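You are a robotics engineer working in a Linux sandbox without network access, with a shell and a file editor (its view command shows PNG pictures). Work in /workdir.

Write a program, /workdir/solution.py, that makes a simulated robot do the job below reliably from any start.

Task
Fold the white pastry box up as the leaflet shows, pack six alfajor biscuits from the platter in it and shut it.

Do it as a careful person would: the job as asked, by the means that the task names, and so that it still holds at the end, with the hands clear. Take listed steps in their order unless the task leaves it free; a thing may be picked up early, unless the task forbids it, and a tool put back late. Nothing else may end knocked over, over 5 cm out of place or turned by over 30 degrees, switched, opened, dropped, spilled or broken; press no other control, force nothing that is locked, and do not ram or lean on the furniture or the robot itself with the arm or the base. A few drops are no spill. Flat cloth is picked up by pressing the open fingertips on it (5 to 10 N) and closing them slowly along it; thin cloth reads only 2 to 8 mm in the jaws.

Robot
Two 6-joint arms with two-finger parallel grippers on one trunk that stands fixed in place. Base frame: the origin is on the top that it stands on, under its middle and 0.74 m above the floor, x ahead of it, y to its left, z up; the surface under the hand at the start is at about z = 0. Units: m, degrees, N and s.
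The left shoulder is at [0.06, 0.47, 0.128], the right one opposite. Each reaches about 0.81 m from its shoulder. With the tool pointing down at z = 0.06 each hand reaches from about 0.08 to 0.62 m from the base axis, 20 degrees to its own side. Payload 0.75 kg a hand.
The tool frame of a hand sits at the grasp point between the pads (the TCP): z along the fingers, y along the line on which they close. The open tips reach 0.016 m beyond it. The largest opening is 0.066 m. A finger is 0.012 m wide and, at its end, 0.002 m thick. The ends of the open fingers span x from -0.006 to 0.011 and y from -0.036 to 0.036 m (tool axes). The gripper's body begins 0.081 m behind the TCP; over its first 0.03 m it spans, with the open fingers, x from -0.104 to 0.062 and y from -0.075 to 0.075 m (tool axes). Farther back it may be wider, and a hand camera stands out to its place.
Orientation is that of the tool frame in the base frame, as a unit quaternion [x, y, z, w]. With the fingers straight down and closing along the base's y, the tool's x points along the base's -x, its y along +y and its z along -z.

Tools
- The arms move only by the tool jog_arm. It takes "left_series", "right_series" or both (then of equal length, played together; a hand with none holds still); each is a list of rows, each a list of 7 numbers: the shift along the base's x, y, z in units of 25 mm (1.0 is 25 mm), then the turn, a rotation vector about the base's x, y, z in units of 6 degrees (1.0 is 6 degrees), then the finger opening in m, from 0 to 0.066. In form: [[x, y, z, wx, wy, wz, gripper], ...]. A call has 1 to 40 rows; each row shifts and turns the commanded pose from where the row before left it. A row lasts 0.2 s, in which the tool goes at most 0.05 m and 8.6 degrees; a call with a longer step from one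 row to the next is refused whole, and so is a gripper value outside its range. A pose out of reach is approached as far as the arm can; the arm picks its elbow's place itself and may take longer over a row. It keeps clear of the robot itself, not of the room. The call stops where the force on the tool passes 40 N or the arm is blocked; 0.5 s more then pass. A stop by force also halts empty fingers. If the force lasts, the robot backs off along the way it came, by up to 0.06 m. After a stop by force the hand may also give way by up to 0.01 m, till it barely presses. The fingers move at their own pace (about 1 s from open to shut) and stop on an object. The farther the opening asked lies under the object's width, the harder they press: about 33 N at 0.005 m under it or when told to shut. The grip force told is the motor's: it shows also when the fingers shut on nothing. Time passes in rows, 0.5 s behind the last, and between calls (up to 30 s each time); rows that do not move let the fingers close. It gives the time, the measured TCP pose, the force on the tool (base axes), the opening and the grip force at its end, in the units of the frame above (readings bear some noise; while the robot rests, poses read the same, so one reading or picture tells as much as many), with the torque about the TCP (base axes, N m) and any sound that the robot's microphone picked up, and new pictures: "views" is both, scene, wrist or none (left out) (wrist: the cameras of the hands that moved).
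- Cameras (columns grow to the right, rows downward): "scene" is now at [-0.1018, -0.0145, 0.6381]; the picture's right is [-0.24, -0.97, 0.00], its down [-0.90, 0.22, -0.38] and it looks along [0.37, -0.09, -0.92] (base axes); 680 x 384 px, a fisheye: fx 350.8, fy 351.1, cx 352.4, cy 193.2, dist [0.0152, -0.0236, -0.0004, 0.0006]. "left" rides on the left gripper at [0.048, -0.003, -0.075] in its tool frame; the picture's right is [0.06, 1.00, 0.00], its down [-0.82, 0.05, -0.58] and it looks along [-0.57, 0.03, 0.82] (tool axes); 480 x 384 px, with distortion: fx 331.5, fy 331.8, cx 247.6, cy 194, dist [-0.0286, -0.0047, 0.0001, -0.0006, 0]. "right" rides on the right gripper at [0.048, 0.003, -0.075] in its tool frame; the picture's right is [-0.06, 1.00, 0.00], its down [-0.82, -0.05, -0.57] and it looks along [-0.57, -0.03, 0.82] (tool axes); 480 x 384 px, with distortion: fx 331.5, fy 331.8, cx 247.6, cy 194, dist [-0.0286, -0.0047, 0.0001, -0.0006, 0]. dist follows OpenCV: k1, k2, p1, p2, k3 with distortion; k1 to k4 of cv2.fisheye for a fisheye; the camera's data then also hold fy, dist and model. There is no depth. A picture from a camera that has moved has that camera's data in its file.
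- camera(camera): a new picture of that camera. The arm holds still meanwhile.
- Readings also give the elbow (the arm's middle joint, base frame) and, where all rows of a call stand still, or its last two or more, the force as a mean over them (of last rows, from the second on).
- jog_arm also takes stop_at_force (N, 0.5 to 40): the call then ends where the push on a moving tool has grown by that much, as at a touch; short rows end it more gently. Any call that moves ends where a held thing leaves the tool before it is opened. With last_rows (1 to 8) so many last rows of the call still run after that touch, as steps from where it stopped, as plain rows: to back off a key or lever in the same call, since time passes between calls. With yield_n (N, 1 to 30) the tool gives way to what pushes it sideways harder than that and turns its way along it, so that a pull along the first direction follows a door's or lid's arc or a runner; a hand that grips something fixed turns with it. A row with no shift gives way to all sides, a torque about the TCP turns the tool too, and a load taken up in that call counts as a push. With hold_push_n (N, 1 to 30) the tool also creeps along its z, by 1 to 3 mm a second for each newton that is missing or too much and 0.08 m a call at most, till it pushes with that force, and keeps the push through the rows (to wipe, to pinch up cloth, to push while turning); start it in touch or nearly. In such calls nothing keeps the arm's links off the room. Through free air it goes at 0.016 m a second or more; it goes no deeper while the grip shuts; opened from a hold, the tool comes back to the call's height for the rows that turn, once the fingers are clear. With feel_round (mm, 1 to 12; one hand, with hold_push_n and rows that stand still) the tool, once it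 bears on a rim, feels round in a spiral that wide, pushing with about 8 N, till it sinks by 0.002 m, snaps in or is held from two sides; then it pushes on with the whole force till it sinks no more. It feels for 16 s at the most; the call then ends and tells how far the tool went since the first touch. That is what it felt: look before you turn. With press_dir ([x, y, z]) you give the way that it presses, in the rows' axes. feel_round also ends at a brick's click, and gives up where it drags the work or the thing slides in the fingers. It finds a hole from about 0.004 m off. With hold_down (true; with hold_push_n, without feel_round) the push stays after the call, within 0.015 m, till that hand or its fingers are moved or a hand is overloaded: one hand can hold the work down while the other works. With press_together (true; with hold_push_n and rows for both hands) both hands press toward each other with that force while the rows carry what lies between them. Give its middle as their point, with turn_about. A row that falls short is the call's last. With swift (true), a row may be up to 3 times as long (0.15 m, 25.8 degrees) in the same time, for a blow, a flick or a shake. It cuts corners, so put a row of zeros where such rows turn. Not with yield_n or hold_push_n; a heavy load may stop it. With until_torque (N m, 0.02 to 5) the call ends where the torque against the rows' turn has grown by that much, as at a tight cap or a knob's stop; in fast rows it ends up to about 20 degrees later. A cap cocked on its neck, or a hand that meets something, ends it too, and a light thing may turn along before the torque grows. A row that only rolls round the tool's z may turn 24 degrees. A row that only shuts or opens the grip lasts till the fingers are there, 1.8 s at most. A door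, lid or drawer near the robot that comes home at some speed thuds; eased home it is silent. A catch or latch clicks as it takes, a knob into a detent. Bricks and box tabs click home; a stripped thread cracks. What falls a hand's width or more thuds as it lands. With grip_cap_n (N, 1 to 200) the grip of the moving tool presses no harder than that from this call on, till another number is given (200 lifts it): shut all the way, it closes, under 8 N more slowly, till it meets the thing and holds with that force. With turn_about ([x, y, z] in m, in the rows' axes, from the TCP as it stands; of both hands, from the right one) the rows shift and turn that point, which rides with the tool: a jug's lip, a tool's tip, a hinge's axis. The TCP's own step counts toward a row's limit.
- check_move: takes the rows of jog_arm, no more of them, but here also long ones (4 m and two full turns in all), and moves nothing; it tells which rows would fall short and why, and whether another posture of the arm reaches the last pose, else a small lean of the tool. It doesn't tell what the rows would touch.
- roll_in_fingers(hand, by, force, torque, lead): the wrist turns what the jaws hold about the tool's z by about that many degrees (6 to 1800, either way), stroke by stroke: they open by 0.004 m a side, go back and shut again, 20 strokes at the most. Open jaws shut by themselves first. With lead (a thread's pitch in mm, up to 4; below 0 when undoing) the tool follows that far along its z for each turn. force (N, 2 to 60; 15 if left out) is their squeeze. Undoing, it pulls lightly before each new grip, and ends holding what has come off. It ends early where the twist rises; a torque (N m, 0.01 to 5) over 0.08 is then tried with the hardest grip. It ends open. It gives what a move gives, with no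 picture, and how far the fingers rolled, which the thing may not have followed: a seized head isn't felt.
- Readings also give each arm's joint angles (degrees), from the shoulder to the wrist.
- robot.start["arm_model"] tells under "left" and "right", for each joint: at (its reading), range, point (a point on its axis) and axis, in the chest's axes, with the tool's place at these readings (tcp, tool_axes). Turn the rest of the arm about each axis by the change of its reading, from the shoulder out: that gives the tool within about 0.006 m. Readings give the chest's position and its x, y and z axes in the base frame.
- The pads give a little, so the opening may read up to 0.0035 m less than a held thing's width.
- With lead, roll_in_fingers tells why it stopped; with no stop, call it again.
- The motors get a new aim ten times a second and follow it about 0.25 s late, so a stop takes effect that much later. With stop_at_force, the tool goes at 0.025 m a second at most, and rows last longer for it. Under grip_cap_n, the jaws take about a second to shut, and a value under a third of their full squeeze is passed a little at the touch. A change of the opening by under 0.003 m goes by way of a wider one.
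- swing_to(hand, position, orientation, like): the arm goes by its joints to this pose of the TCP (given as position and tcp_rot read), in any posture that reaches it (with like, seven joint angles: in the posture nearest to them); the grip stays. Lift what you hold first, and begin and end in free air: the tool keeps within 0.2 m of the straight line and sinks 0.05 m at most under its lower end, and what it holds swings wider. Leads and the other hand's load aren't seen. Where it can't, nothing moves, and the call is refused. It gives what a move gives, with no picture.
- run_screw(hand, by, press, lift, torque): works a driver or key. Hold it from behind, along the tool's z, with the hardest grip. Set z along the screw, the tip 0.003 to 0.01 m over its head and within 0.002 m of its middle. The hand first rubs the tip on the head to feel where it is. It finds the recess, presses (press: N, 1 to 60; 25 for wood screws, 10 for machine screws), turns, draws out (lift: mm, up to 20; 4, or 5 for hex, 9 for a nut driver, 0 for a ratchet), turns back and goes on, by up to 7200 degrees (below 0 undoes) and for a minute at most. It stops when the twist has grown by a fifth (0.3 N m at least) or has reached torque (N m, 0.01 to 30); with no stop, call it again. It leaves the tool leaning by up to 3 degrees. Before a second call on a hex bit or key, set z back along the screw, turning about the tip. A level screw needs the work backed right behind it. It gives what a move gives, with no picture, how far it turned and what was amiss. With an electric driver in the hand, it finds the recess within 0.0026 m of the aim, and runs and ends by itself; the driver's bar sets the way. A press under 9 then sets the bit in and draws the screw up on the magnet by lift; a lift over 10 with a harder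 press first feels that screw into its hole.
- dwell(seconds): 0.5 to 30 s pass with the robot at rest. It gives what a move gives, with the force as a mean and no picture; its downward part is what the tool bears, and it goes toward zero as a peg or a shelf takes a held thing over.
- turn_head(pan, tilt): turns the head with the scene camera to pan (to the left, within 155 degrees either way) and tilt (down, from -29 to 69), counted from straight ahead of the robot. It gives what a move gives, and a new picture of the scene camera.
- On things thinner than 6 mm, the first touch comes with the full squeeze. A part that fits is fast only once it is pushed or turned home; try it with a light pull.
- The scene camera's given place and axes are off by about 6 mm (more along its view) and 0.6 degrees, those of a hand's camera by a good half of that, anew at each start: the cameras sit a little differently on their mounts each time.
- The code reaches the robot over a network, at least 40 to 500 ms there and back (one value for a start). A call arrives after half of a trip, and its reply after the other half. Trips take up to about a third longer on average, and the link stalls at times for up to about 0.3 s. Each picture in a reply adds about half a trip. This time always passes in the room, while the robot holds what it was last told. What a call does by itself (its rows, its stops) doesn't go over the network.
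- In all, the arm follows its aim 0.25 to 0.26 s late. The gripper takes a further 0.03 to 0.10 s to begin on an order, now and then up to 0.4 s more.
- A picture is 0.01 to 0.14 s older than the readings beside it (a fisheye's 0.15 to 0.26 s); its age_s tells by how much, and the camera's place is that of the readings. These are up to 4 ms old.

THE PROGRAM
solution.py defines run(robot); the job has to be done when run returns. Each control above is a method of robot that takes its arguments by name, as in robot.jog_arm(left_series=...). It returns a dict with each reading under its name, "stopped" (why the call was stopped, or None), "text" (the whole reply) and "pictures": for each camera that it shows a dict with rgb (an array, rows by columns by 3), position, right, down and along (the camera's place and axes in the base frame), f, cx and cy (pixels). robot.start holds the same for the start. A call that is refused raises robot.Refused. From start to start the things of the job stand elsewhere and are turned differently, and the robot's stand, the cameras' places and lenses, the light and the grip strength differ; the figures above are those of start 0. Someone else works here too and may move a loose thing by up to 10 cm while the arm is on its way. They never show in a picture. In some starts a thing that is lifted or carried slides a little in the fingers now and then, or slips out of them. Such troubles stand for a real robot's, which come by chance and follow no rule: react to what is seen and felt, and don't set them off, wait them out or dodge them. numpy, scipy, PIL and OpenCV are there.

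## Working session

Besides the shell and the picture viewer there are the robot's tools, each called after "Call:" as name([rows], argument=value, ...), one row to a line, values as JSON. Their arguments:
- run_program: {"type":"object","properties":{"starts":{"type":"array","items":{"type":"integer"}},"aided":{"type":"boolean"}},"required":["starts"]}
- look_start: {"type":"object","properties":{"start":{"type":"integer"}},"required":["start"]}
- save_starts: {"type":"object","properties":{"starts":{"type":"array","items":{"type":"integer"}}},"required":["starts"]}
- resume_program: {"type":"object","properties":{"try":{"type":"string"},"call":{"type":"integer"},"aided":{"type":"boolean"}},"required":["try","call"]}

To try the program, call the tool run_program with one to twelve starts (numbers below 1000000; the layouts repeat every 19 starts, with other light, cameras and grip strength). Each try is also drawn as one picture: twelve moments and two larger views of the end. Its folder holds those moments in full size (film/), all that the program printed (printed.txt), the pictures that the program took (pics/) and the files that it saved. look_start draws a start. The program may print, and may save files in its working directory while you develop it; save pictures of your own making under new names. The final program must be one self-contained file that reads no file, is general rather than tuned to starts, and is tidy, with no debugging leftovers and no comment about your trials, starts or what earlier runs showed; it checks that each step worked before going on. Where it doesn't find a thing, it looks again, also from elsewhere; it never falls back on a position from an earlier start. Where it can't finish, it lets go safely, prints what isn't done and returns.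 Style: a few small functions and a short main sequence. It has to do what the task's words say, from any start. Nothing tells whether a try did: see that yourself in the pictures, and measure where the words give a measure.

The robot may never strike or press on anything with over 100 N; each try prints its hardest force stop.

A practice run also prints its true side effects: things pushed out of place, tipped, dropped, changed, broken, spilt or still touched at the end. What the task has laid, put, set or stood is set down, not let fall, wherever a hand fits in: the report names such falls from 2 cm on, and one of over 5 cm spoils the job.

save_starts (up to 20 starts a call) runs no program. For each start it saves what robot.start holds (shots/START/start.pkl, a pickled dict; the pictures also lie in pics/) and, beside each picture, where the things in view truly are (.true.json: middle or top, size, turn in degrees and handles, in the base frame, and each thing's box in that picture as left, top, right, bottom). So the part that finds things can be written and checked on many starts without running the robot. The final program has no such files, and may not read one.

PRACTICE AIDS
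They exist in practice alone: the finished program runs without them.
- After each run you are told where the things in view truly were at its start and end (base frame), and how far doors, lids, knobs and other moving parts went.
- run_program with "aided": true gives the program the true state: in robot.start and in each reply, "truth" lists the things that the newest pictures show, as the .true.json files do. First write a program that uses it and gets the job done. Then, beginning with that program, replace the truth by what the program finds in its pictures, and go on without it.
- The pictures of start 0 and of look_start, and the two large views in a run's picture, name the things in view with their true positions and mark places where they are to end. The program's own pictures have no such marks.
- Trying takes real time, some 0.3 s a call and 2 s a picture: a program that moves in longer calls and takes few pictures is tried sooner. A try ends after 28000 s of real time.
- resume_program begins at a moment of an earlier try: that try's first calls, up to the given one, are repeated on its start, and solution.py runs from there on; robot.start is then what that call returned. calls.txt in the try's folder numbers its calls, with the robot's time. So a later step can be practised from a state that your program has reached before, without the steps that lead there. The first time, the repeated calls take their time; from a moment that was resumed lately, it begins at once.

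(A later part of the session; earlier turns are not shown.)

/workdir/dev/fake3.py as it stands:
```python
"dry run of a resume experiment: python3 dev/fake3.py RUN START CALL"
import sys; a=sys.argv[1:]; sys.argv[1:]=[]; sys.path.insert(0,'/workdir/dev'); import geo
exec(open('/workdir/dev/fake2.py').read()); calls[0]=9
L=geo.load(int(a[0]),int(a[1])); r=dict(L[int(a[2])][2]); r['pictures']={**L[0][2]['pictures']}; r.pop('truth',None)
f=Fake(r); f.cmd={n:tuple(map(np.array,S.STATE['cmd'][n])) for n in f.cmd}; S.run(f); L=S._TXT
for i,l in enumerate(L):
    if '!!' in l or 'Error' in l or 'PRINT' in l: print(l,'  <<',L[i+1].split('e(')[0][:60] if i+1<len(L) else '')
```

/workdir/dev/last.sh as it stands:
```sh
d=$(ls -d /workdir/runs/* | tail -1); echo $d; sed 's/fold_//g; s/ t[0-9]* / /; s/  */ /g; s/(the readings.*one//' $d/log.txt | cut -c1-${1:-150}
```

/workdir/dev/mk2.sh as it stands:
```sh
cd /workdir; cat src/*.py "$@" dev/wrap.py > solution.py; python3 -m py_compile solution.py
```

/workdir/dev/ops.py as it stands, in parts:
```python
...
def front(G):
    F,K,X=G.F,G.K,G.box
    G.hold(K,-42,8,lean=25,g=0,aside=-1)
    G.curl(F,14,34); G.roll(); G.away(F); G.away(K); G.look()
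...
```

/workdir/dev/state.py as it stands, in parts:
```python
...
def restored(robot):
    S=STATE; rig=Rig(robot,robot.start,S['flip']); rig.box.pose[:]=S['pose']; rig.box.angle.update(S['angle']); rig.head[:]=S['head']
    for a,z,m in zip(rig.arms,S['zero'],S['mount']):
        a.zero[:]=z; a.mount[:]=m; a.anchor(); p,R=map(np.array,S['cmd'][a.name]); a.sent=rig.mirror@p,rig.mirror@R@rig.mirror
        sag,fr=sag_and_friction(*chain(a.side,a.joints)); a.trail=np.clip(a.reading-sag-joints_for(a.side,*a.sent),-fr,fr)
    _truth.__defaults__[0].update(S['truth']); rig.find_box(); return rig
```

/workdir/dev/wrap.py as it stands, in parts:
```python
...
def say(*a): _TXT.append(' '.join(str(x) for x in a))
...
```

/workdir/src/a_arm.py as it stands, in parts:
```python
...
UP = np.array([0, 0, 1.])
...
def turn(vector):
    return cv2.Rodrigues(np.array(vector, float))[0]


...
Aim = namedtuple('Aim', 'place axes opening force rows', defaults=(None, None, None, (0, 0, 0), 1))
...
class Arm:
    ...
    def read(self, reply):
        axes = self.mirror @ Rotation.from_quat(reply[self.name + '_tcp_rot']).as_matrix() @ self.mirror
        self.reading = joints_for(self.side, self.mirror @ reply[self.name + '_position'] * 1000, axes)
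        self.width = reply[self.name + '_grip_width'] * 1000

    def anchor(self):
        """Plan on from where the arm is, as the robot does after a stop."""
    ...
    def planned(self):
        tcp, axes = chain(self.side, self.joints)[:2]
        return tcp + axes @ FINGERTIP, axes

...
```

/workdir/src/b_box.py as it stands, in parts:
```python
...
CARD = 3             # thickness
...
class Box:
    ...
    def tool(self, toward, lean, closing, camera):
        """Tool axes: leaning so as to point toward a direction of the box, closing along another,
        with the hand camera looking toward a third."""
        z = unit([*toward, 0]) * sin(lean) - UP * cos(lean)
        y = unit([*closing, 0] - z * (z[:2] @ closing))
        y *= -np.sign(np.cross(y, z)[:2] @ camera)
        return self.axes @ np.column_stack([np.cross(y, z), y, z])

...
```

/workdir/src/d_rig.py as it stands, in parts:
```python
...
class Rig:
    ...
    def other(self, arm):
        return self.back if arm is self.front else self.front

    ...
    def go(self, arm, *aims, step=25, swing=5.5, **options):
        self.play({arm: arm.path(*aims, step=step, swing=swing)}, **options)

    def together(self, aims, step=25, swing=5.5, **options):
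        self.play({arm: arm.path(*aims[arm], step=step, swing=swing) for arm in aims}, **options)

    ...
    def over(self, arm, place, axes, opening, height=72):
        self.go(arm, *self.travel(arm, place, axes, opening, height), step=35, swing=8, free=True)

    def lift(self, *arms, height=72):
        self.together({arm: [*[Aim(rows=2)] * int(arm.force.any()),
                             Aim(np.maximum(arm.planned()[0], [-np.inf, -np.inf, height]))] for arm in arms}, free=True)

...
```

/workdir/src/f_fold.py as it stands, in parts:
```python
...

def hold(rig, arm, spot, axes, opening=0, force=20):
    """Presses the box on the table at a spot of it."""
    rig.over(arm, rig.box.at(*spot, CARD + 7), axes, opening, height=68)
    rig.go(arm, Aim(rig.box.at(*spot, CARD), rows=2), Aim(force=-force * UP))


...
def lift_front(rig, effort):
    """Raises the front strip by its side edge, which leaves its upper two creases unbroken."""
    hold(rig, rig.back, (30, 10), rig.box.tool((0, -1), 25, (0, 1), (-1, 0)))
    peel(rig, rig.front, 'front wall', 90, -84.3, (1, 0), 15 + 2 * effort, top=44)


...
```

Call:
resume_program(try="044_start13", call=181, aided=true)

```text
start 13: the program ran to its end; ended at 557 s after 47 calls; force stops 0; side effects: none; picture: runs/046_start13/film.png
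truly, at the start (base frame, m): white pastry box middle [0.158, 0.119, 0.002], turned -115.0 degrees; alfajor biscuit middle [0.219, -0.205, 0.017], turned 58.0 degrees; white pastry box inside top [0.16, 0.119, 0.003], turned -115.0 degrees; alfajor biscuit middle [0.235, -0.132, 0.017], turned 8.0 degrees; alfajor biscuit middle [0.161, -0.117, 0.017], turned -92.0 degrees; alfajor biscuit middle [0.146, -0.189, 0.017], turned -42.0 degrees; alfajor biscuit middle [0.072, -0.173, 0.017], turned -142.0 degrees; alfajor biscuit middle [0.088, -0.101, 0.017], turned 168.0 degrees; white pastry box lid middle [0.32, 0.043, 0.002], turned to -0.0 degrees (shut 90.0, open 0.0); white pastry box right lid wing middle [0.279, -0.051, 0.002], turned to 0.0 degrees (shut 90.0, open 0.0); white pastry box back wall middle [0.241, 0.08, 0.002], turned to -0.0 degrees (shut 90.0, open 0.0); white pastry box lid flap middle [0.394, 0.009, 0.002], turned to 0.0 degrees (shut 90.0, open 0.0); white pastry box right back ear middle [0.193, -0.023, 0.002], turned to 0.0 degrees (shut 90.0, open 0.0); white pastry box left lid wing middle [0.366, 0.136, 0.002], turned to 0.0 degrees (shut 90.0, open 0.0); white pastry box left back ear middle [0.289, 0.184, 0.002], turned to 0.0 degrees (shut 90.0, open 0.0); white pastry box right side middle [0.11, 0.016, 0.002], turned to -0.0 degrees (shut 90.0, open 0.0)
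truly, at the end (base frame, m): white pastry box middle [0.235, 0.138, 0.002], turned -2.0 degrees; alfajor biscuit middle [0.219, -0.205, 0.017], turned 58.0 degrees; white pastry box inside top [0.235, 0.14, 0.003], turned -2.0 degrees; alfajor biscuit middle [0.235, -0.132, 0.017], turned 8.0 degrees; alfajor biscuit middle [0.161, -0.117, 0.017], turned -92.0 degrees; alfajor biscuit middle [0.146, -0.189, 0.017], turned -42.0 degrees; alfajor biscuit middle [0.072, -0.173, 0.017], turned -142.0 degrees; alfajor biscuit middle [0.088, -0.101, 0.017], turned 168.0 degrees; white pastry box lid flap middle [0.244, 0.398, 0.002], turned to 0.5 degrees (shut 90.0, open 0.0); white pastry box lid middle [0.241, 0.316, 0.002], turned to -0.1 degrees (shut 90.0, open 0.0); white pastry box right lid wing middle [0.345, 0.315, 0.002], turned to 0.5 degrees (shut 90.0, open 0.0); white pastry box right back ear middle [0.301, 0.201, 0.029], turned to 85.1 degrees (shut 90.0, open 0.0); white pastry box back wall middle [0.238, 0.23, 0.002], turned to 0.1 degrees (shut 90.0, open 0.0); white pastry box left lid wing middle [0.138, 0.323, 0.002], turned to 0.4 degrees (shut 90.0, open 0.0); white pastry box left back ear middle [0.173, 0.206, 0.03], turned to 86.1 degrees (shut 90.0, open 0.0); platter middle [0.153, -0.153, 0.006], turned -102.0 degrees
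truly, parts that move: white pastry box lid turns from 90 (shut) to 0 (open) degrees: -0 at the start, -0.1 to -0 on the way, -0.1 at the end; white pastry box right lid wing turns from 90 (shut) to 0 (open) degrees: 0 at the start, 0 to 0.5 on the way, 0.5 at the end; white pastry box back wall turns from 90 (shut) to 0 (open) degrees: -0 at the start, -0 to 0.1 on the way, 0.1 at the end; white pastry box lid flap turns from 90 (shut) to 0 (open) degrees: 0 at the start, 0 to 0.5 on the way, 0.5 at the end; white pastry box right back ear turns from 90 (shut) to 0 (open) degrees: 0 at the start, 0 to 85.1 on the way, 85.1 at the end; white pastry box left lid wing turns from 90 (shut) to 0 (open) degrees: 0 at the start, 0 to 0.4 on the way, 0.4 at the end; white pastry box left back ear turns from 90 (shut) to 0 (open) degrees: 0 at the start, 0 to 86.1 on the way, 86.1 at the end; white pastry box right side turns from 90 (shut) to 0 (open) degrees: -0 at the start, -0 to 84.6 on the way, 84.5 at the end
```

```bash
cd /workdir; bash dev/last.sh
```

```text
/workdir/runs/046_start13
 seen | B(231 -139 180)
1 box (227 -138 179) moved (0.9 -0.7 -0.1) err (-4.0 0.3 -1.0) share 0.65
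2 lift_front>hold>over K(197 -148 10) e(0.2 2.5 5.0) f(3 1 5) g0 | 
3 lift_front>hold K(197 -148 3) e(-3.2 0.8 0.4) f(1 4 16) g0 | 
4 lift_front>peel>over F(291 17 14) e(-1.4 -5.3 12.9) f(2 -2 4) g66 | 
5 lift_front>peel F(284 17 7) e(3.7 0.8 1.8) f(10 -12 0) g66 | 
6 lift_front>peel F(282 17 7) e(0.6 2.1 1.6) f(17 -8 16) g66 K(197 -148 3) e(-0.8 -0.0 0.5) f(-10 -4 10) g0 | B(233 -139 180)
7 lift_front>peel F(281 -8 69) e(-25.0 -7.1 0.8) f(-7 14 -1) g66 | WT=1 B(234 -139 182)
8 lift_front>peel F(291 -8 69) e(1.4 2.3 -0.2) f(-9 14 -3) g66 K(197 -148 3) e(1.5 -0.1 0.4) f(7 3 20) g0 | 
9 lift F(291 -8 72) e(2.9 2.4 -1.6) f(-7 10 -3) g66 K(197 -148 72) e(-1.4 -1.3 -0.1) f(0 -1 -7) g0 | 
10 park F(280 280 150) e(-1.8 0.0 2.5) f(6 -6 0) g40 K(280 -370 150) e(0.2 0.7 0.1) f(-5 -3 -2) g40 | 
12 find_box>park F(280 280 150) e(-1.2 1.1 2.4) f(2 -3 0) g40 K(280 -370 150) e(2.5 0.3 -0.2) f(6 2 4) g40 | 
13 box (228 -137 182) moved (0.7 1.2 3.0) err (-6.6 1.6 -0.2) share 0.42
14 front>hold>over K(270 -144 10) e(-1.0 1.1 1.0) f(1 2 4) g0 | FS=84
15 front>hold K(270 -144 3) e(-4.1 -0.6 0.7) f(-6 -6 21) g0 | 
16 d_front>raise_front>over F(206 48 5) e(-0.3 0.4 -3.2) f(1 0 3) g0 | 
17 front>raise_front F(210 -47 105) e(0.7 -0.1 -0.0) f(-2 9 -2) g0 | 
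18 front>raise_front F(210 -70 32) e(-0.7 -2.0 0.8) f(-4 11 0) g0 | 
19 front>roll_front F(210 -44 63) e(1.0 -2.9 0.7) f(4 -10 -2) g52 | 
20 front>roll_front F(210 -47 65) e(-1.2 -3.4 0.5) f(-4 10 -1) g56 | 
21 front>roll_front F(210 -51 64) e(-2.0 -2.2 -1.5) f(-4 10 -1) g56 | 
22 front>roll_front F(210 -55 63) e(-0.8 -2.4 -3.1) f(-4 11 -1) g56 | 
23 front>roll_front F(210 -59 61) e(-0.8 -1.2 -5.5) f(-3 10 -0) g56 | 
24 front>roll_front F(210 -65 60) e(-1.2 -1.1 -7.5) f(-3 10 -0) g56 | 
25 front>roll_front F(210 -72 59) e(-1.1 -0.1 -8.9) f(-3 12 -0) g56 | 
26 front>roll_front F(211 -78 55) e(-0.4 2.1 -10.6) f(-3 10 -0) g56 | 
27 front>roll_front F(211 -83 51) e(-1.9 3.8 -12.0) f(-4 10 -0) g56 | 
28 front>roll_front F(211 -87 45) e(-0.2 2.6 -11.2) f(-3 11 -0) g56 | 
29 front>roll_front F(211 -92 37) e(-1.5 4.5 -18.4) f(-4 13 0) g49 | 
30 front>roll_front F(211 -91 30) e(-1.0 4.6 -19.3) f(-2 11 1) g44 | 
31 front>roll_front F(211 -88 23) e(-1.2 3.3 -14.6) f(-4 10 2) g37 | 
32 front>roll_front F(211 -84 18) e(-0.8 1.3 -10.8) f(-3 11 4) g29 | 
33 front>roll_front F(211 -80 14) e(-1.0 0.5 -8.7) f(-4 14 0) g20 | 
34 front>roll_front F(211 -75 12) e(0.3 -1.7 -2.6) f(-3 10 -0) g9 | 
35 front>roll_front F(211 -75 12) e(-0.2 -1.4 -2.7) f(-1 10 0) g4 | NFE=86
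36 front>roll_front F(211 -75 12) e(2.5 -1.3 -1.6) f(2 -9 -2) g30 | NFE=85
37 d_front>press_front>over F(226 -76 66) e(1.3 -0.2 -2.9) f(3 -7 3) g0 | 
38 front>press_front F(226 -76 54) e(0.2 5.6 -16.6) f(1 -1 3) g0 | 
39 front>press_front F(226 -76 54) e(-1.6 12.4 -34.6) f(0 0 2) g0 | 
40 front>press_front F(224 -17 76) e(0.6 -0.2 2.9) f(0 -4 -4) g0 | 
41 lift F(224 -17 76) e(0.6 0.7 3.4) f(2 -7 -2) g0 K(270 -144 72) e(-0.3 -0.7 -2.2) f(0 0 -6) g0 | 
42 park F(280 280 150) e(0.5 -2.2 0.5) f(5 -5 0) g40 K(280 -370 150) e(-0.8 -0.3 2.1) f(6 4 -1) g40 | 
44 find_box>park F(280 280 150) e(-0.8 0.3 -0.3) f(6 -6 2) g40 K(280 -370 150) e(-1.0 -1.4 1.8) f(8 3 2) g40 | 
46 find_box>park F(280 280 150) e(-0.5 1.2 0.2) f(6 -4 2) g40 K(280 -370 150) e(0.3 -0.4 0.8) f(7 3 4) g40 | 
47 box (242 -139 178) moved (14.6 -2.4 -3.7) err (7.6 -1.0 -3.9) share 0.30
```

```bash
cd /workdir; cat > dev/y1.py <<'E'


def peel(rig, arm, name, length, along, inward, push, top=26, lean=12, opening=66, camera=(0, -1)):
    def at(angle, gap=0, push=0, lift=0, rows=1):
        fold = turn(np.radians(angle) * np.cross(out, up))
        return Aim(hinge + fold @ (length * out - gap * way) - CARD / 2 * up + opening / 2 * across, axes, opening,
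                   fold @ (push * way + lift * up), rows)
    holder = rig.other(arm)
    hinge, out, up = rig.box.hinge(name, along)
    way, axes, held = rig.box.axes @ [*inward, 0], rig.box.tool(inward, lean, inward, camera), holder.force
    across = axes[:, 1] * np.sign(axes[:, 1] @ way)
    rig.over(arm, at(0, gap=9).place + 7 * up, axes, opening)
    rig.go(arm, at(0, gap=7, lift=-3, rows=2), at(0, gap=2, lift=-3, rows=2))
    rig.together({arm: [at(0, push=push, lift=-6, rows=4)], holder: [Aim(force=held - push / 2 * way, rows=4)]})
    for l in (-3,0,2): rig.go(arm, at(0, push=push, lift=l))
    for a in (1,2,3,5,7,10,14,18,24,30,36,44): rig.go(arm, at(a, push=push, lift=3))
    rig.together({arm: [Aim(rows=4), at(top, gap=10)], holder: [Aim(force=held, rows=4)]})
    rig.box.angle[name] = .547 * top - 6
def run(robot):
    rig=restored(robot); rig.over(rig.front,np.array([280,100,100.]),rig.front.planned()[1],40); rig.over(rig.back,np.array([280,-250,100.]),rig.back.planned()[1],40)
    lift_front(rig,0)
E
bash dev/mk2.sh dev/state.py dev/y1.py; sed -i 's/if round(v)!=round(old.get(n,0))/XX/' dev/wrap.py
```

```text
(no output)
```

Call:
resume_program(try="044_start13", call=181, aided=true)

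```text
start 13: the program ran to its end; ended at 504 s after 24 calls; force stops 0; side effects: wj box is still touched; picture: runs/047_start13/film.png
truly, at the start (base frame, m): white pastry box middle [0.158, 0.119, 0.002], turned -115.0 degrees; alfajor biscuit middle [0.219, -0.205, 0.017], turned 58.0 degrees; white pastry box inside top [0.16, 0.119, 0.003], turned -115.0 degrees; alfajor biscuit middle [0.235, -0.132, 0.017], turned 8.0 degrees; alfajor biscuit middle [0.161, -0.117, 0.017], turned -92.0 degrees; alfajor biscuit middle [0.146, -0.189, 0.017], turned -42.0 degrees; alfajor biscuit middle [0.072, -0.173, 0.017], turned -142.0 degrees; alfajor biscuit middle [0.088, -0.101, 0.017], turned 168.0 degrees; white pastry box lid middle [0.32, 0.043, 0.002], turned to -0.0 degrees (shut 90.0, open 0.0); white pastry box right lid wing middle [0.279, -0.051, 0.002], turned to 0.0 degrees (shut 90.0, open 0.0); white pastry box back wall middle [0.241, 0.08, 0.002], turned to -0.0 degrees (shut 90.0, open 0.0); white pastry box lid flap middle [0.394, 0.009, 0.002], turned to 0.0 degrees (shut 90.0, open 0.0); white pastry box right back ear middle [0.193, -0.023, 0.002], turned to 0.0 degrees (shut 90.0, open 0.0); white pastry box left lid wing middle [0.366, 0.136, 0.002], turned to 0.0 degrees (shut 90.0, open 0.0); white pastry box left back ear middle [0.289, 0.184, 0.002], turned to 0.0 degrees (shut 90.0, open 0.0); white pastry box right side middle [0.11, 0.016, 0.002], turned to -0.0 degrees (shut 90.0, open 0.0)
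truly, at the end (base frame, m): white pastry box middle [0.233, 0.135, 0.002], turned -6.0 degrees; alfajor biscuit middle [0.219, -0.205, 0.017], turned 58.0 degrees; white pastry box inside top [0.233, 0.137, 0.003], turned -6.0 degrees; alfajor biscuit middle [0.235, -0.132, 0.017], turned 8.0 degrees; alfajor biscuit middle [0.161, -0.117, 0.017], turned -92.0 degrees; alfajor biscuit middle [0.146, -0.189, 0.017], turned -42.0 degrees; alfajor biscuit middle [0.072, -0.173, 0.017], turned -142.0 degrees; alfajor biscuit middle [0.088, -0.101, 0.017], turned 168.0 degrees; white pastry box left back ear middle [0.175, 0.207, 0.03], turned to 86.0 degrees (shut 90.0, open 0.0); white pastry box left side middle [0.141, 0.145, 0.026], turned to 82.2 degrees (shut 90.0, open 0.0); white pastry box back wall middle [0.242, 0.227, 0.002], turned to 0.1 degrees (shut 90.0, open 0.0); white pastry box right front ear middle [0.289, 0.064, 0.029], turned to 86.1 degrees (shut 90.0, open 0.0); white pastry box left front ear middle [0.163, 0.076, 0.03], turned to 85.2 degrees (shut 90.0, open 0.0); white pastry box right back ear middle [0.303, 0.194, 0.029], turned to 85.1 degrees (shut 90.0, open 0.0); white pastry box front wall middle [0.224, 0.044, 0.002], turned to -0.0 degrees (shut 90.0, open 0.0); white pastry box wall top middle [0.221, 0.016, 0.002], turned to -0.0 degrees (shut 90.0, open 0.0)
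truly, parts that move: white pastry box lid turns from 90 (shut) to 0 (open) degrees: -0 at the start, -0 to -0 on the way, -0 at the end; white pastry box right lid wing turns from 90 (shut) to 0 (open) degrees: 0 at the start, 0 to 0.5 on the way, 0.5 at the end; white pastry box back wall turns from 90 (shut) to 0 (open) degrees: -0 at the start, -0 to 0.1 on the way, 0.1 at the end; white pastry box lid flap turns from 90 (shut) to 0 (open) degrees: 0 at the start, 0 to 0.5 on the way, 0.5 at the end; white pastry box right back ear turns from 90 (shut) to 0 (open) degrees: 0 at the start, 0 to 85.1 on the way, 85.1 at the end; white pastry box left lid wing turns from 90 (shut) to 0 (open) degrees: 0 at the start, 0 to 0.4 on the way, 0.4 at the end; white pastry box left back ear turns from 90 (shut) to 0 (open) degrees: 0 at the start, 0 to 86.1 on the way, 86 at the end; white pastry box right side turns from 90 (shut) to 0 (open) degrees: -0 at the start, -0 to 84.6 on the way, 84.6 at the end
```

```bash
cd /workdir; bash dev/last.sh
```

```text
/workdir/runs/047_start13
 seen | B(231 -139 180)
1 box (227 -138 179) moved (0.9 -0.7 -0.1) err (-4.0 0.3 -1.0) share 0.66
2 over F(280 100 100) e(-1.8 -4.8 12.3) f(-6 9 -2) g40 | 
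3 over K(280 -250 100) e(-1.4 1.6 3.8) f(-7 -6 -1) g40 | 
4 lift_front>hold>over K(197 -148 10) e(-0.7 0.6 1.4) f(2 2 5) g0 | 
5 lift_front>hold K(197 -148 3) e(-1.4 -0.4 0.3) f(1 1 17) g0 | 
6 lift_front>peel>over F(291 17 14) e(-0.3 -0.1 0.8) f(1 -1 4) g66 | 
7 lift_front>peel F(284 17 7) e(3.0 1.1 2.0) f(10 -13 0) g66 | 
8 lift_front>peel F(282 17 7) e(-1.7 1.7 1.8) f(18 -10 15) g66 K(197 -148 3) e(0.7 -0.5 0.8) f(-7 -4 13) g0 | 
9 lift_front>peel F(282 17 7) e(-7.6 3.1 2.3) f(4 8 -3) g66 | B(232 -137 183)
10 lift_front>peel F(282 17 7) e(-12.3 -1.3 4.3) f(1 5 -4) g66 | B(232 -136 185)
11 lift_front>peel F(282 17 7) e(-21.4 -6.4 6.9) f(-2 4 -4) g66 | 
12 lift_front>peel F(282 17 8) e(-21.9 -6.2 5.8) f(-1 2 -4) g66 | 
13 lift_front>peel F(282 17 10) e(-22.1 -6.9 5.2) f(2 -2 -4) g66 | 
14 lift_front>peel F(282 17 12) e(-22.4 -7.2 3.8) f(3 -5 -5) g66 | 
15 lift_front>peel F(282 17 15) e(-23.0 -6.5 1.6) f(0 1 -5) g66 | 
16 lift_front>peel F(282 17 18) e(-22.8 -6.1 1.6) f(0 1 -5) g66 | 
17 lift_front>peel F(282 16 22) e(-22.5 -6.9 2.7) f(0 1 -6) g66 | 
18 lift_front>peel F(282 15 29) e(-22.9 -6.9 1.8) f(0 2 -6) g66 | 
19 lift_front>peel F(282 13 35) e(-23.3 -6.4 2.2) f(-1 1 -5) g66 | 
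20 lift_front>peel F(282 10 43) e(-23.6 -8.2 5.5) f(-5 10 -2) g66 | 
21 lift_front>peel F(282 5 52) e(-24.2 -7.2 1.5) f(-7 12 -2) g66 | 
22 lift_front>peel F(281 0 60) e(-24.7 -6.9 0.8) f(-7 13 -2) g66 | 
23 lift_front>peel F(281 -8 69) e(-25.4 -7.6 0.4) f(-7 15 -2) g66 | 
24 lift_front>peel F(291 -8 69) e(0.5 1.2 -0.7) f(-10 14 -2) g66 K(197 -148 3) e(3.5 -0.0 0.4) f(6 2 17) g0 | 
```

```bash
cd /workdir; cat > dev/y1.py <<'E'


def run(robot):
    rig=restored(robot); F,K=rig.arms; box=rig.box; rig.over(F,np.array([280,100,100.]),F.planned()[1],40); rig.over(K,np.array([280,-250,100.]),K.planned()[1],40)
    hold(rig,K,(30,10),box.tool((0,-1),25,(0,1),(-1,0)),force=30)
    for spot,z in (((-20,-100),3),((-150,-110),0)):
      for lean,op in ((12,66),(25,0)):
        ax=box.tool((0,1),lean,(0,1),(1,0)); off=op/2*ax[:,1]*np.sign(ax[2,1])
        rig.over(F,box.at(*spot,12)+off,ax,op)
        for N in (0,20):
            h=z+8*(N==0); say('## N',N,lean,z)
            rig.go(F,Aim(box.at(*spot,h)+off,force=-N*UP,rows=3))
            for dx in (20,-20,0): rig.go(F,Aim(box.at(spot[0]+dx,spot[1],h)+off,force=-N*UP),step=6)
        rig.lift(F)
E
bash dev/mk2.sh dev/state.py dev/y1.py
```

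```text
(no output)
```

Call:
resume_program(try="044_start13", call=181, aided=true)

```text
start 13: the program ran to its end; ended at 494 s after 13 calls; force stops 1, the hardest at 40 N; side effects: wj box is still touched; wj box front is still touched; picture: runs/048_start13/film.png
truly, at the start (base frame, m): white pastry box middle [0.158, 0.119, 0.002], turned -115.0 degrees; alfajor biscuit middle [0.219, -0.205, 0.017], turned 58.0 degrees; white pastry box inside top [0.16, 0.119, 0.003], turned -115.0 degrees; alfajor biscuit middle [0.235, -0.132, 0.017], turned 8.0 degrees; alfajor biscuit middle [0.161, -0.117, 0.017], turned -92.0 degrees; alfajor biscuit middle [0.146, -0.189, 0.017], turned -42.0 degrees; alfajor biscuit middle [0.072, -0.173, 0.017], turned -142.0 degrees; alfajor biscuit middle [0.088, -0.101, 0.017], turned 168.0 degrees; white pastry box lid middle [0.32, 0.043, 0.002], turned to -0.0 degrees (shut 90.0, open 0.0); white pastry box right lid wing middle [0.279, -0.051, 0.002], turned to 0.0 degrees (shut 90.0, open 0.0); white pastry box back wall middle [0.241, 0.08, 0.002], turned to -0.0 degrees (shut 90.0, open 0.0); white pastry box lid flap middle [0.394, 0.009, 0.002], turned to 0.0 degrees (shut 90.0, open 0.0); white pastry box right back ear middle [0.193, -0.023, 0.002], turned to 0.0 degrees (shut 90.0, open 0.0); white pastry box left lid wing middle [0.366, 0.136, 0.002], turned to 0.0 degrees (shut 90.0, open 0.0); white pastry box left back ear middle [0.289, 0.184, 0.002], turned to 0.0 degrees (shut 90.0, open 0.0); white pastry box right side middle [0.11, 0.016, 0.002], turned to -0.0 degrees (shut 90.0, open 0.0)
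truly, at the end (base frame, m): white pastry box middle [0.231, 0.139, 0.002], turned 0.0 degrees; alfajor biscuit middle [0.219, -0.205, 0.017], turned 58.0 degrees; white pastry box inside top [0.231, 0.14, 0.003], turned 0.0 degrees; alfajor biscuit middle [0.235, -0.132, 0.017], turned 8.0 degrees; alfajor biscuit middle [0.161, -0.117, 0.017], turned -92.0 degrees; alfajor biscuit middle [0.146, -0.189, 0.017], turned -42.0 degrees; alfajor biscuit middle [0.072, -0.173, 0.017], turned -142.0 degrees; alfajor biscuit middle [0.088, -0.101, 0.017], turned 168.0 degrees; white pastry box front wall middle [0.232, 0.047, 0.002], turned to -0.1 degrees (shut 90.0, open 0.0); white pastry box right front ear middle [0.294, 0.074, 0.029], turned to 86.2 degrees (shut 90.0, open 0.0); white pastry box wall top middle [0.232, 0.018, 0.002], turned to 0.9 degrees (shut 90.0, open 0.0); white pastry box left back ear middle [0.167, 0.204, 0.03], turned to 86.1 degrees (shut 90.0, open 0.0); white pastry box left side middle [0.139, 0.138, 0.026], turned to 82.2 degrees (shut 90.0, open 0.0); white pastry box left front ear middle [0.168, 0.073, 0.03], turned to 85.3 degrees (shut 90.0, open 0.0); white pastry box inner wall middle [0.232, -0.01, 0.002], turned to 0.0 degrees (shut 90.0, open 0.0); white pastry box back wall middle [0.231, 0.23, 0.002], turned to 0.0 degrees (shut 90.0, open 0.0)
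truly, parts that move: white pastry box lid turns from 90 (shut) to 0 (open) degrees: -0 at the start, -0 to -0 on the way, -0 at the end; white pastry box right lid wing turns from 90 (shut) to 0 (open) degrees: 0 at the start, 0 to 0.5 on the way, 0.5 at the end; white pastry box back wall turns from 90 (shut) to 0 (open) degrees: -0 at the start, -0 to 0.1 on the way, 0 at the end; white pastry box lid flap turns from 90 (shut) to 0 (open) degrees: 0 at the start, 0 to 0.5 on the way, 0.5 at the end; white pastry box right back ear turns from 90 (shut) to 0 (open) degrees: 0 at the start, 0 to 85.1 on the way, 85.1 at the end; white pastry box left lid wing turns from 90 (shut) to 0 (open) degrees: 0 at the start, 0 to 0.4 on the way, 0.4 at the end; white pastry box left back ear turns from 90 (shut) to 0 (open) degrees: 0 at the start, 0 to 86.1 on the way, 86.1 at the end; white pastry box right side turns from 90 (shut) to 0 (open) degrees: -0 at the start, -0 to 84.6 on the way, 84.6 at the end
```

```bash
cd /workdir; bash dev/last.sh | grep -v 'over\|lift'
```

```text
/workdir/runs/048_start13
 seen | B(231 -139 180)
1 box (227 -138 179) moved (0.9 -0.7 -0.1) err (-4.0 0.3 -1.0) share 0.66
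5 hold K(197 -148 3) e(-2.4 -1.3 0.3) f(-1 1 22) g0 | 
## N 0 12 3
7 F(248 -71 18) e(-1.8 0.8 -2.5) f(-1 3 3) g66 | 
8 F(228 -71 18) e(6.3 1.9 0.8) f(9 -15 -1) g66 | 
9 F(268 -71 18) e(0.3 0.6 -1.1) f(-7 14 -2) g66 | 
10 F(248 -71 18) e(0.2 0.5 -0.7) f(7 -16 -2) g66 | 
## N 20 12 3
11 F(248 -71 10) e(-0.4 2.0 1.0) f(1 -1 27) g66 | WT=1
12 F(228 -71 10) e(15.3 4.2 1.2) f(12 -15 13) g65 | 
13 F(244 -67 10) e(0.0 0.0 0.0) f(4 -10 7) g66 stopped in row 7 (right hand): the force on the tool passed its limit at 40 N  | 
^^^^^^^^^^^^^^^^^^^^^^^^^^^^^^^^^^^^^^^^^^^^
 File "solution.py", line 1224, in _play
 try: _play0(G,paths,free,**k)
 ~~~~~~^^^^^^^^^^^^^^^^^^
 File "solution.py", line 610, in play
 raise Trouble(stop)
<run_path>.Trouble: stopped in row 7 (right hand): the force on the tool passed its limit at 40 N 
```

```bash
cd /workdir; python3 - <<'E'
s=open('src/f_fold.py').read()
a=s.index('def hold('); b=s.index('def peel(')
s=s[:a]+'''def hold(rig, arm, spot, axes, opening=0, force=27):
    """Presses the box on the table at a spot of it, till the arm reads about this force."""
    rig.over(arm, rig.box.at(*spot, CARD + 7), axes, opening, height=68)
    rig.go(arm, Aim(rig.box.at(*spot, CARD), rows=2), Aim(force=-(force - 10) * UP))
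    for _ in range(2):
        if abs(force - arm.felt[2]) > 3:
            rig.go(arm, Aim(force=arm.force - np.clip(force - arm.felt[2], -8, 8) * UP))


'''+s[b:]
open('src/f_fold.py','w').write(s)
s=open('src/a_arm.py').read()
s=s.replace("""_grip_width'] * 1000
""","""_grip_width'] * 1000
        self.felt = self.mirror @ reply[self.name + '_wrist_force']      # joint friction included
""")
open('src/a_arm.py','w').write(s)
E
cat > dev/y1.py <<'E'


def peel(rig, arm, name, length, along, inward, push, top=26, lean=12, opening=66, camera=(0, -1)):
    def at(angle, gap=0, push=0, lift=0, rows=1):
        fold = turn(np.radians(angle) * np.cross(out, up))
        return Aim(hinge + fold @ (length * out - gap * way) - CARD / 2 * up + opening / 2 * across, axes, opening,
                   fold @ (push * way + lift * up), rows)
    holder = rig.other(arm)
    hinge, out, up = rig.box.hinge(name, along)
    way, axes, held = rig.box.axes @ [*inward, 0], rig.box.tool(inward, lean, inward, camera), holder.force
    across = axes[:, 1] * np.sign(axes[:, 1] @ way)
    rig.over(arm, at(0, gap=9).place + 7 * up, axes, opening)
    rig.go(arm, at(0, gap=7, lift=-3, rows=2), at(0, gap=2, lift=-3, rows=2))
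    rig.go(arm, at(0, push=push, lift=-6, rows=4))
    for l in (-3,0,2): rig.go(arm, at(0, push=push, lift=l))
    for a in (1,2,3,5,7,10,14,18,24,30,36,44): rig.go(arm, at(a, push=push, lift=2))
    rig.go(arm, Aim(rows=4), at(top, gap=10))
def run(robot):
    rig=restored(robot); rig.over(rig.front,np.array([280,100,100.]),rig.front.planned()[1],40); rig.over(rig.back,np.array([280,-250,100.]),rig.back.planned()[1],40)
    hold(rig, rig.back, (40, -35), rig.box.tool((-.3, -1), 30, (0, 1), (-1, 0)))
    peel(rig, rig.front, 'front wall', 80, -85, (1, 0), 7, top=44)
E
bash dev/mk2.sh dev/state.py dev/y1.py;  python3 dev/fake3.py 44 13 181 | cut -c1-150
```

```text
   !! K q5 12@18/19, K near back ear 7@18/19   << 4 t477 hold>over K(187 -102 10) 
   !! K q5 10@1/5, K near back ear 1@1/5   << 5 t478 hold K(187 -102 3) 
   !! K q5 10@0/1, K near back ear 1@0/1   << 6 t479 hold K(187 -102 3) 
   !! K q5 10@0/1, K near back ear 1@0/1   << 7 t480 hold K(187 -102 3) 
```

Call:
resume_program(try="044_start13", call=181, aided=true)

```text
start 13: the program ran to its end; ended at 506 s after 26 calls; force stops 0; side effects: wj box is still touched; wj box left back ear is still touched; picture: runs/049_start13/film.png
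truly, at the start (base frame, m): white pastry box middle [0.158, 0.119, 0.002], turned -115.0 degrees; alfajor biscuit middle [0.219, -0.205, 0.017], turned 58.0 degrees; white pastry box inside top [0.16, 0.119, 0.003], turned -115.0 degrees; alfajor biscuit middle [0.235, -0.132, 0.017], turned 8.0 degrees; alfajor biscuit middle [0.161, -0.117, 0.017], turned -92.0 degrees; alfajor biscuit middle [0.146, -0.189, 0.017], turned -42.0 degrees; alfajor biscuit middle [0.072, -0.173, 0.017], turned -142.0 degrees; alfajor biscuit middle [0.088, -0.101, 0.017], turned 168.0 degrees; white pastry box lid middle [0.32, 0.043, 0.002], turned to -0.0 degrees (shut 90.0, open 0.0); white pastry box right lid wing middle [0.279, -0.051, 0.002], turned to 0.0 degrees (shut 90.0, open 0.0); white pastry box back wall middle [0.241, 0.08, 0.002], turned to -0.0 degrees (shut 90.0, open 0.0); white pastry box lid flap middle [0.394, 0.009, 0.002], turned to 0.0 degrees (shut 90.0, open 0.0); white pastry box right back ear middle [0.193, -0.023, 0.002], turned to 0.0 degrees (shut 90.0, open 0.0); white pastry box left lid wing middle [0.366, 0.136, 0.002], turned to 0.0 degrees (shut 90.0, open 0.0); white pastry box left back ear middle [0.289, 0.184, 0.002], turned to 0.0 degrees (shut 90.0, open 0.0); white pastry box right side middle [0.11, 0.016, 0.002], turned to -0.0 degrees (shut 90.0, open 0.0)
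truly, at the end (base frame, m): white pastry box middle [0.231, 0.139, 0.002], turned 0.0 degrees; alfajor biscuit middle [0.219, -0.205, 0.017], turned 58.0 degrees; alfajor biscuit middle [0.235, -0.132, 0.017], turned 8.0 degrees; alfajor biscuit middle [0.161, -0.117, 0.017], turned -92.0 degrees; alfajor biscuit middle [0.146, -0.189, 0.017], turned -42.0 degrees; alfajor biscuit middle [0.072, -0.173, 0.017], turned -142.0 degrees; alfajor biscuit middle [0.088, -0.101, 0.017], turned 168.0 degrees; white pastry box left front ear middle [0.171, 0.074, 0.027], turned to 85.3 degrees (shut 90.0, open 0.0); white pastry box left side middle [0.142, 0.139, 0.027], turned to 88.6 degrees (shut 90.0, open 0.0); white pastry box front wall middle [0.231, 0.047, 0.002], turned to 0.8 degrees (shut 90.0, open 0.0); white pastry box right front ear middle [0.294, 0.074, 0.029], turned to 86.2 degrees (shut 90.0, open 0.0); white pastry box left back ear middle [0.169, 0.197, 0.027], turned to 100.8 degrees (shut 90.0, open 0.0); white pastry box wall top middle [0.231, 0.019, 0.002], turned to 0.1 degrees (shut 90.0, open 0.0); white pastry box inner wall middle [0.231, -0.009, 0.003], turned to -0.0 degrees (shut 90.0, open 0.0); white pastry box back wall middle [0.231, 0.231, 0.002], turned to 0.1 degrees (shut 90.0, open 0.0); white pastry box right side middle [0.323, 0.139, 0.027], turned to 84.6 degrees (shut 90.0, open 0.0)
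truly, parts that move: white pastry box lid turns from 90 (shut) to 0 (open) degrees: -0 at the start, -0 to -0 on the way, -0 at the end; white pastry box right lid wing turns from 90 (shut) to 0 (open) degrees: 0 at the start, 0 to 0.5 on the way, 0.5 at the end; white pastry box back wall turns from 90 (shut) to 0 (open) degrees: -0 at the start, -0 to 0.1 on the way, 0.1 at the end; white pastry box lid flap turns from 90 (shut) to 0 (open) degrees: 0 at the start, 0 to 0.5 on the way, 0.5 at the end; white pastry box right back ear turns from 90 (shut) to 0 (open) degrees: 0 at the start, 0 to 85.1 on the way, 85.1 at the end; white pastry box left lid wing turns from 90 (shut) to 0 (open) degrees: 0 at the start, 0 to 0.4 on the way, 0.4 at the end; white pastry box left back ear turns from 90 (shut) to 0 (open) degrees: 0 at the start, 0 to 100.9 on the way, 100.8 at the end; white pastry box right side turns from 90 (shut) to 0 (open) degrees: -0 at the start, -0 to 84.6 on the way, 84.6 at the end
```

```bash
cd /workdir; bash dev/last.sh | grep -v 'over\|lift'
```

```text
/workdir/runs/049_start13
 seen | B(231 -139 180)
1 box (227 -138 179) moved (0.9 -0.7 -0.1) err (-4.0 0.3 -1.0) share 0.65
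5 hold K(188 -102 3) e(-2.2 0.1 1.0) f(1 -1 18) g0 | NS=89 NBE=100
6 hold K(188 -102 3) e(-2.6 0.3 0.9) f(0 4 21) g0 | 
7 hold K(188 -102 3) e(-2.8 0.1 0.9) f(2 3 30) g0 | NBE=101
9 peel F(284 7 7) e(5.0 1.2 1.8) f(11 -12 0) g66 | 
10 peel F(282 7 7) e(3.0 1.9 1.7) f(16 -11 9) g66 | 
11 peel F(282 7 7) e(-0.8 0.9 3.0) f(0 7 -3) g66 | FW=1
12 peel F(282 7 7) e(-0.9 0.6 3.5) f(1 6 -5) g66 | 
13 peel F(282 7 7) e(-1.2 0.1 3.8) f(7 0 -4) g66 | FW=2
14 peel F(282 7 8) e(-1.3 -0.4 4.1) f(2 4 -6) g66 | 
15 peel F(282 7 10) e(-1.3 -0.5 3.2) f(6 0 -5) g66 | FW=3
16 peel F(282 7 11) e(-7.8 -4.3 4.3) f(7 -9 -2) g66 | FW=1
17 peel F(282 7 14) e(-9.6 -4.7 2.5) f(2 -5 -5) g66 | 
18 peel F(282 7 17) e(-10.2 -3.6 1.4) f(0 0 -5) g66 | 
19 peel F(282 6 21) e(-10.2 -3.3 0.9) f(-1 1 -6) g66 | 
20 peel F(282 5 26) e(-10.1 -4.9 3.2) f(-1 3 -5) g66 | 
21 peel F(282 3 32) e(-10.5 -3.8 2.1) f(-1 2 -5) g66 | 
22 peel F(282 0 39) e(-10.9 -3.0 1.1) f(-6 10 -2) g66 | 
23 peel F(282 -3 47) e(-10.8 -3.4 0.6) f(-9 14 -1) g66 | 
24 peel F(282 -8 54) e(-11.5 -4.6 -0.2) f(-7 14 -1) g66 | 
25 peel F(282 -15 62) e(-12.0 -5.0 -0.3) f(-8 15 -2) g66 | 
26 peel F(292 -15 62) e(1.5 0.3 -0.6) f(-9 15 -3) g66 | 
```

```bash
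cd /workdir; ls; wc -l src/*.py dev/*.py; ls runs | tail -15
```

```text
__pycache__
dev
pics
runs
shots
solution.py
src
start0
view
   194 src/a_arm.py
   139 src/b_box.py
   233 src/c_see.py
   118 src/d_rig.py
   142 src/e_prep.py
   155 src/f_fold.py
   114 src/g_lid.py
    35 src/h_pack.py
    37 dev/box.py
    46 dev/chk.py
    97 dev/core.py
    91 dev/core_old.py
    13 dev/dyn.py
    40 dev/dyn2.py
    25 dev/dyn3.py
    29 dev/e1.py
     9 dev/e10.py
     7 dev/e11.py
    11 dev/e12.py
     7 dev/e13.py
    45 dev/e2.py
    38 dev/e3.py
    34 dev/e4.py
    38 dev/e5.py
    19 dev/e6.py
     7 dev/e7.py
     6 dev/e8.py
     6 dev/e9.py
    28 dev/fake.py
    33 dev/fake2.py
     7 dev/fake3.py
     8 dev/fakehook.py
    38 dev/fing.py
    64 dev/fit0.py
    47 dev/fit1.py
    31 dev/geo.py
    25 dev/kin.py
    19 dev/lib.py
    29 dev/lib0.py
    23 dev/logwrap.py
   148 dev/ops.py
    68 dev/ops2.py
    68 dev/ops2_v1.py
   148 dev/ops_v1.py
    30 dev/room.py
    18 dev/sheet.py
    29 dev/st.py
     9 dev/state.py
    20 dev/stiff.py
   115 dev/wrap.py
    30 dev/x1.py
    37 dev/x2.py
    13 dev/x3.py
    21 dev/y1.py
  2841 total
042_start5
042_start7
042_start9
043_start12
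044_start12
044_start13
044_start14
044_start17
044_start4
044_start5
045_start13
046_start13
047_start13
048_start13
049_start13
```

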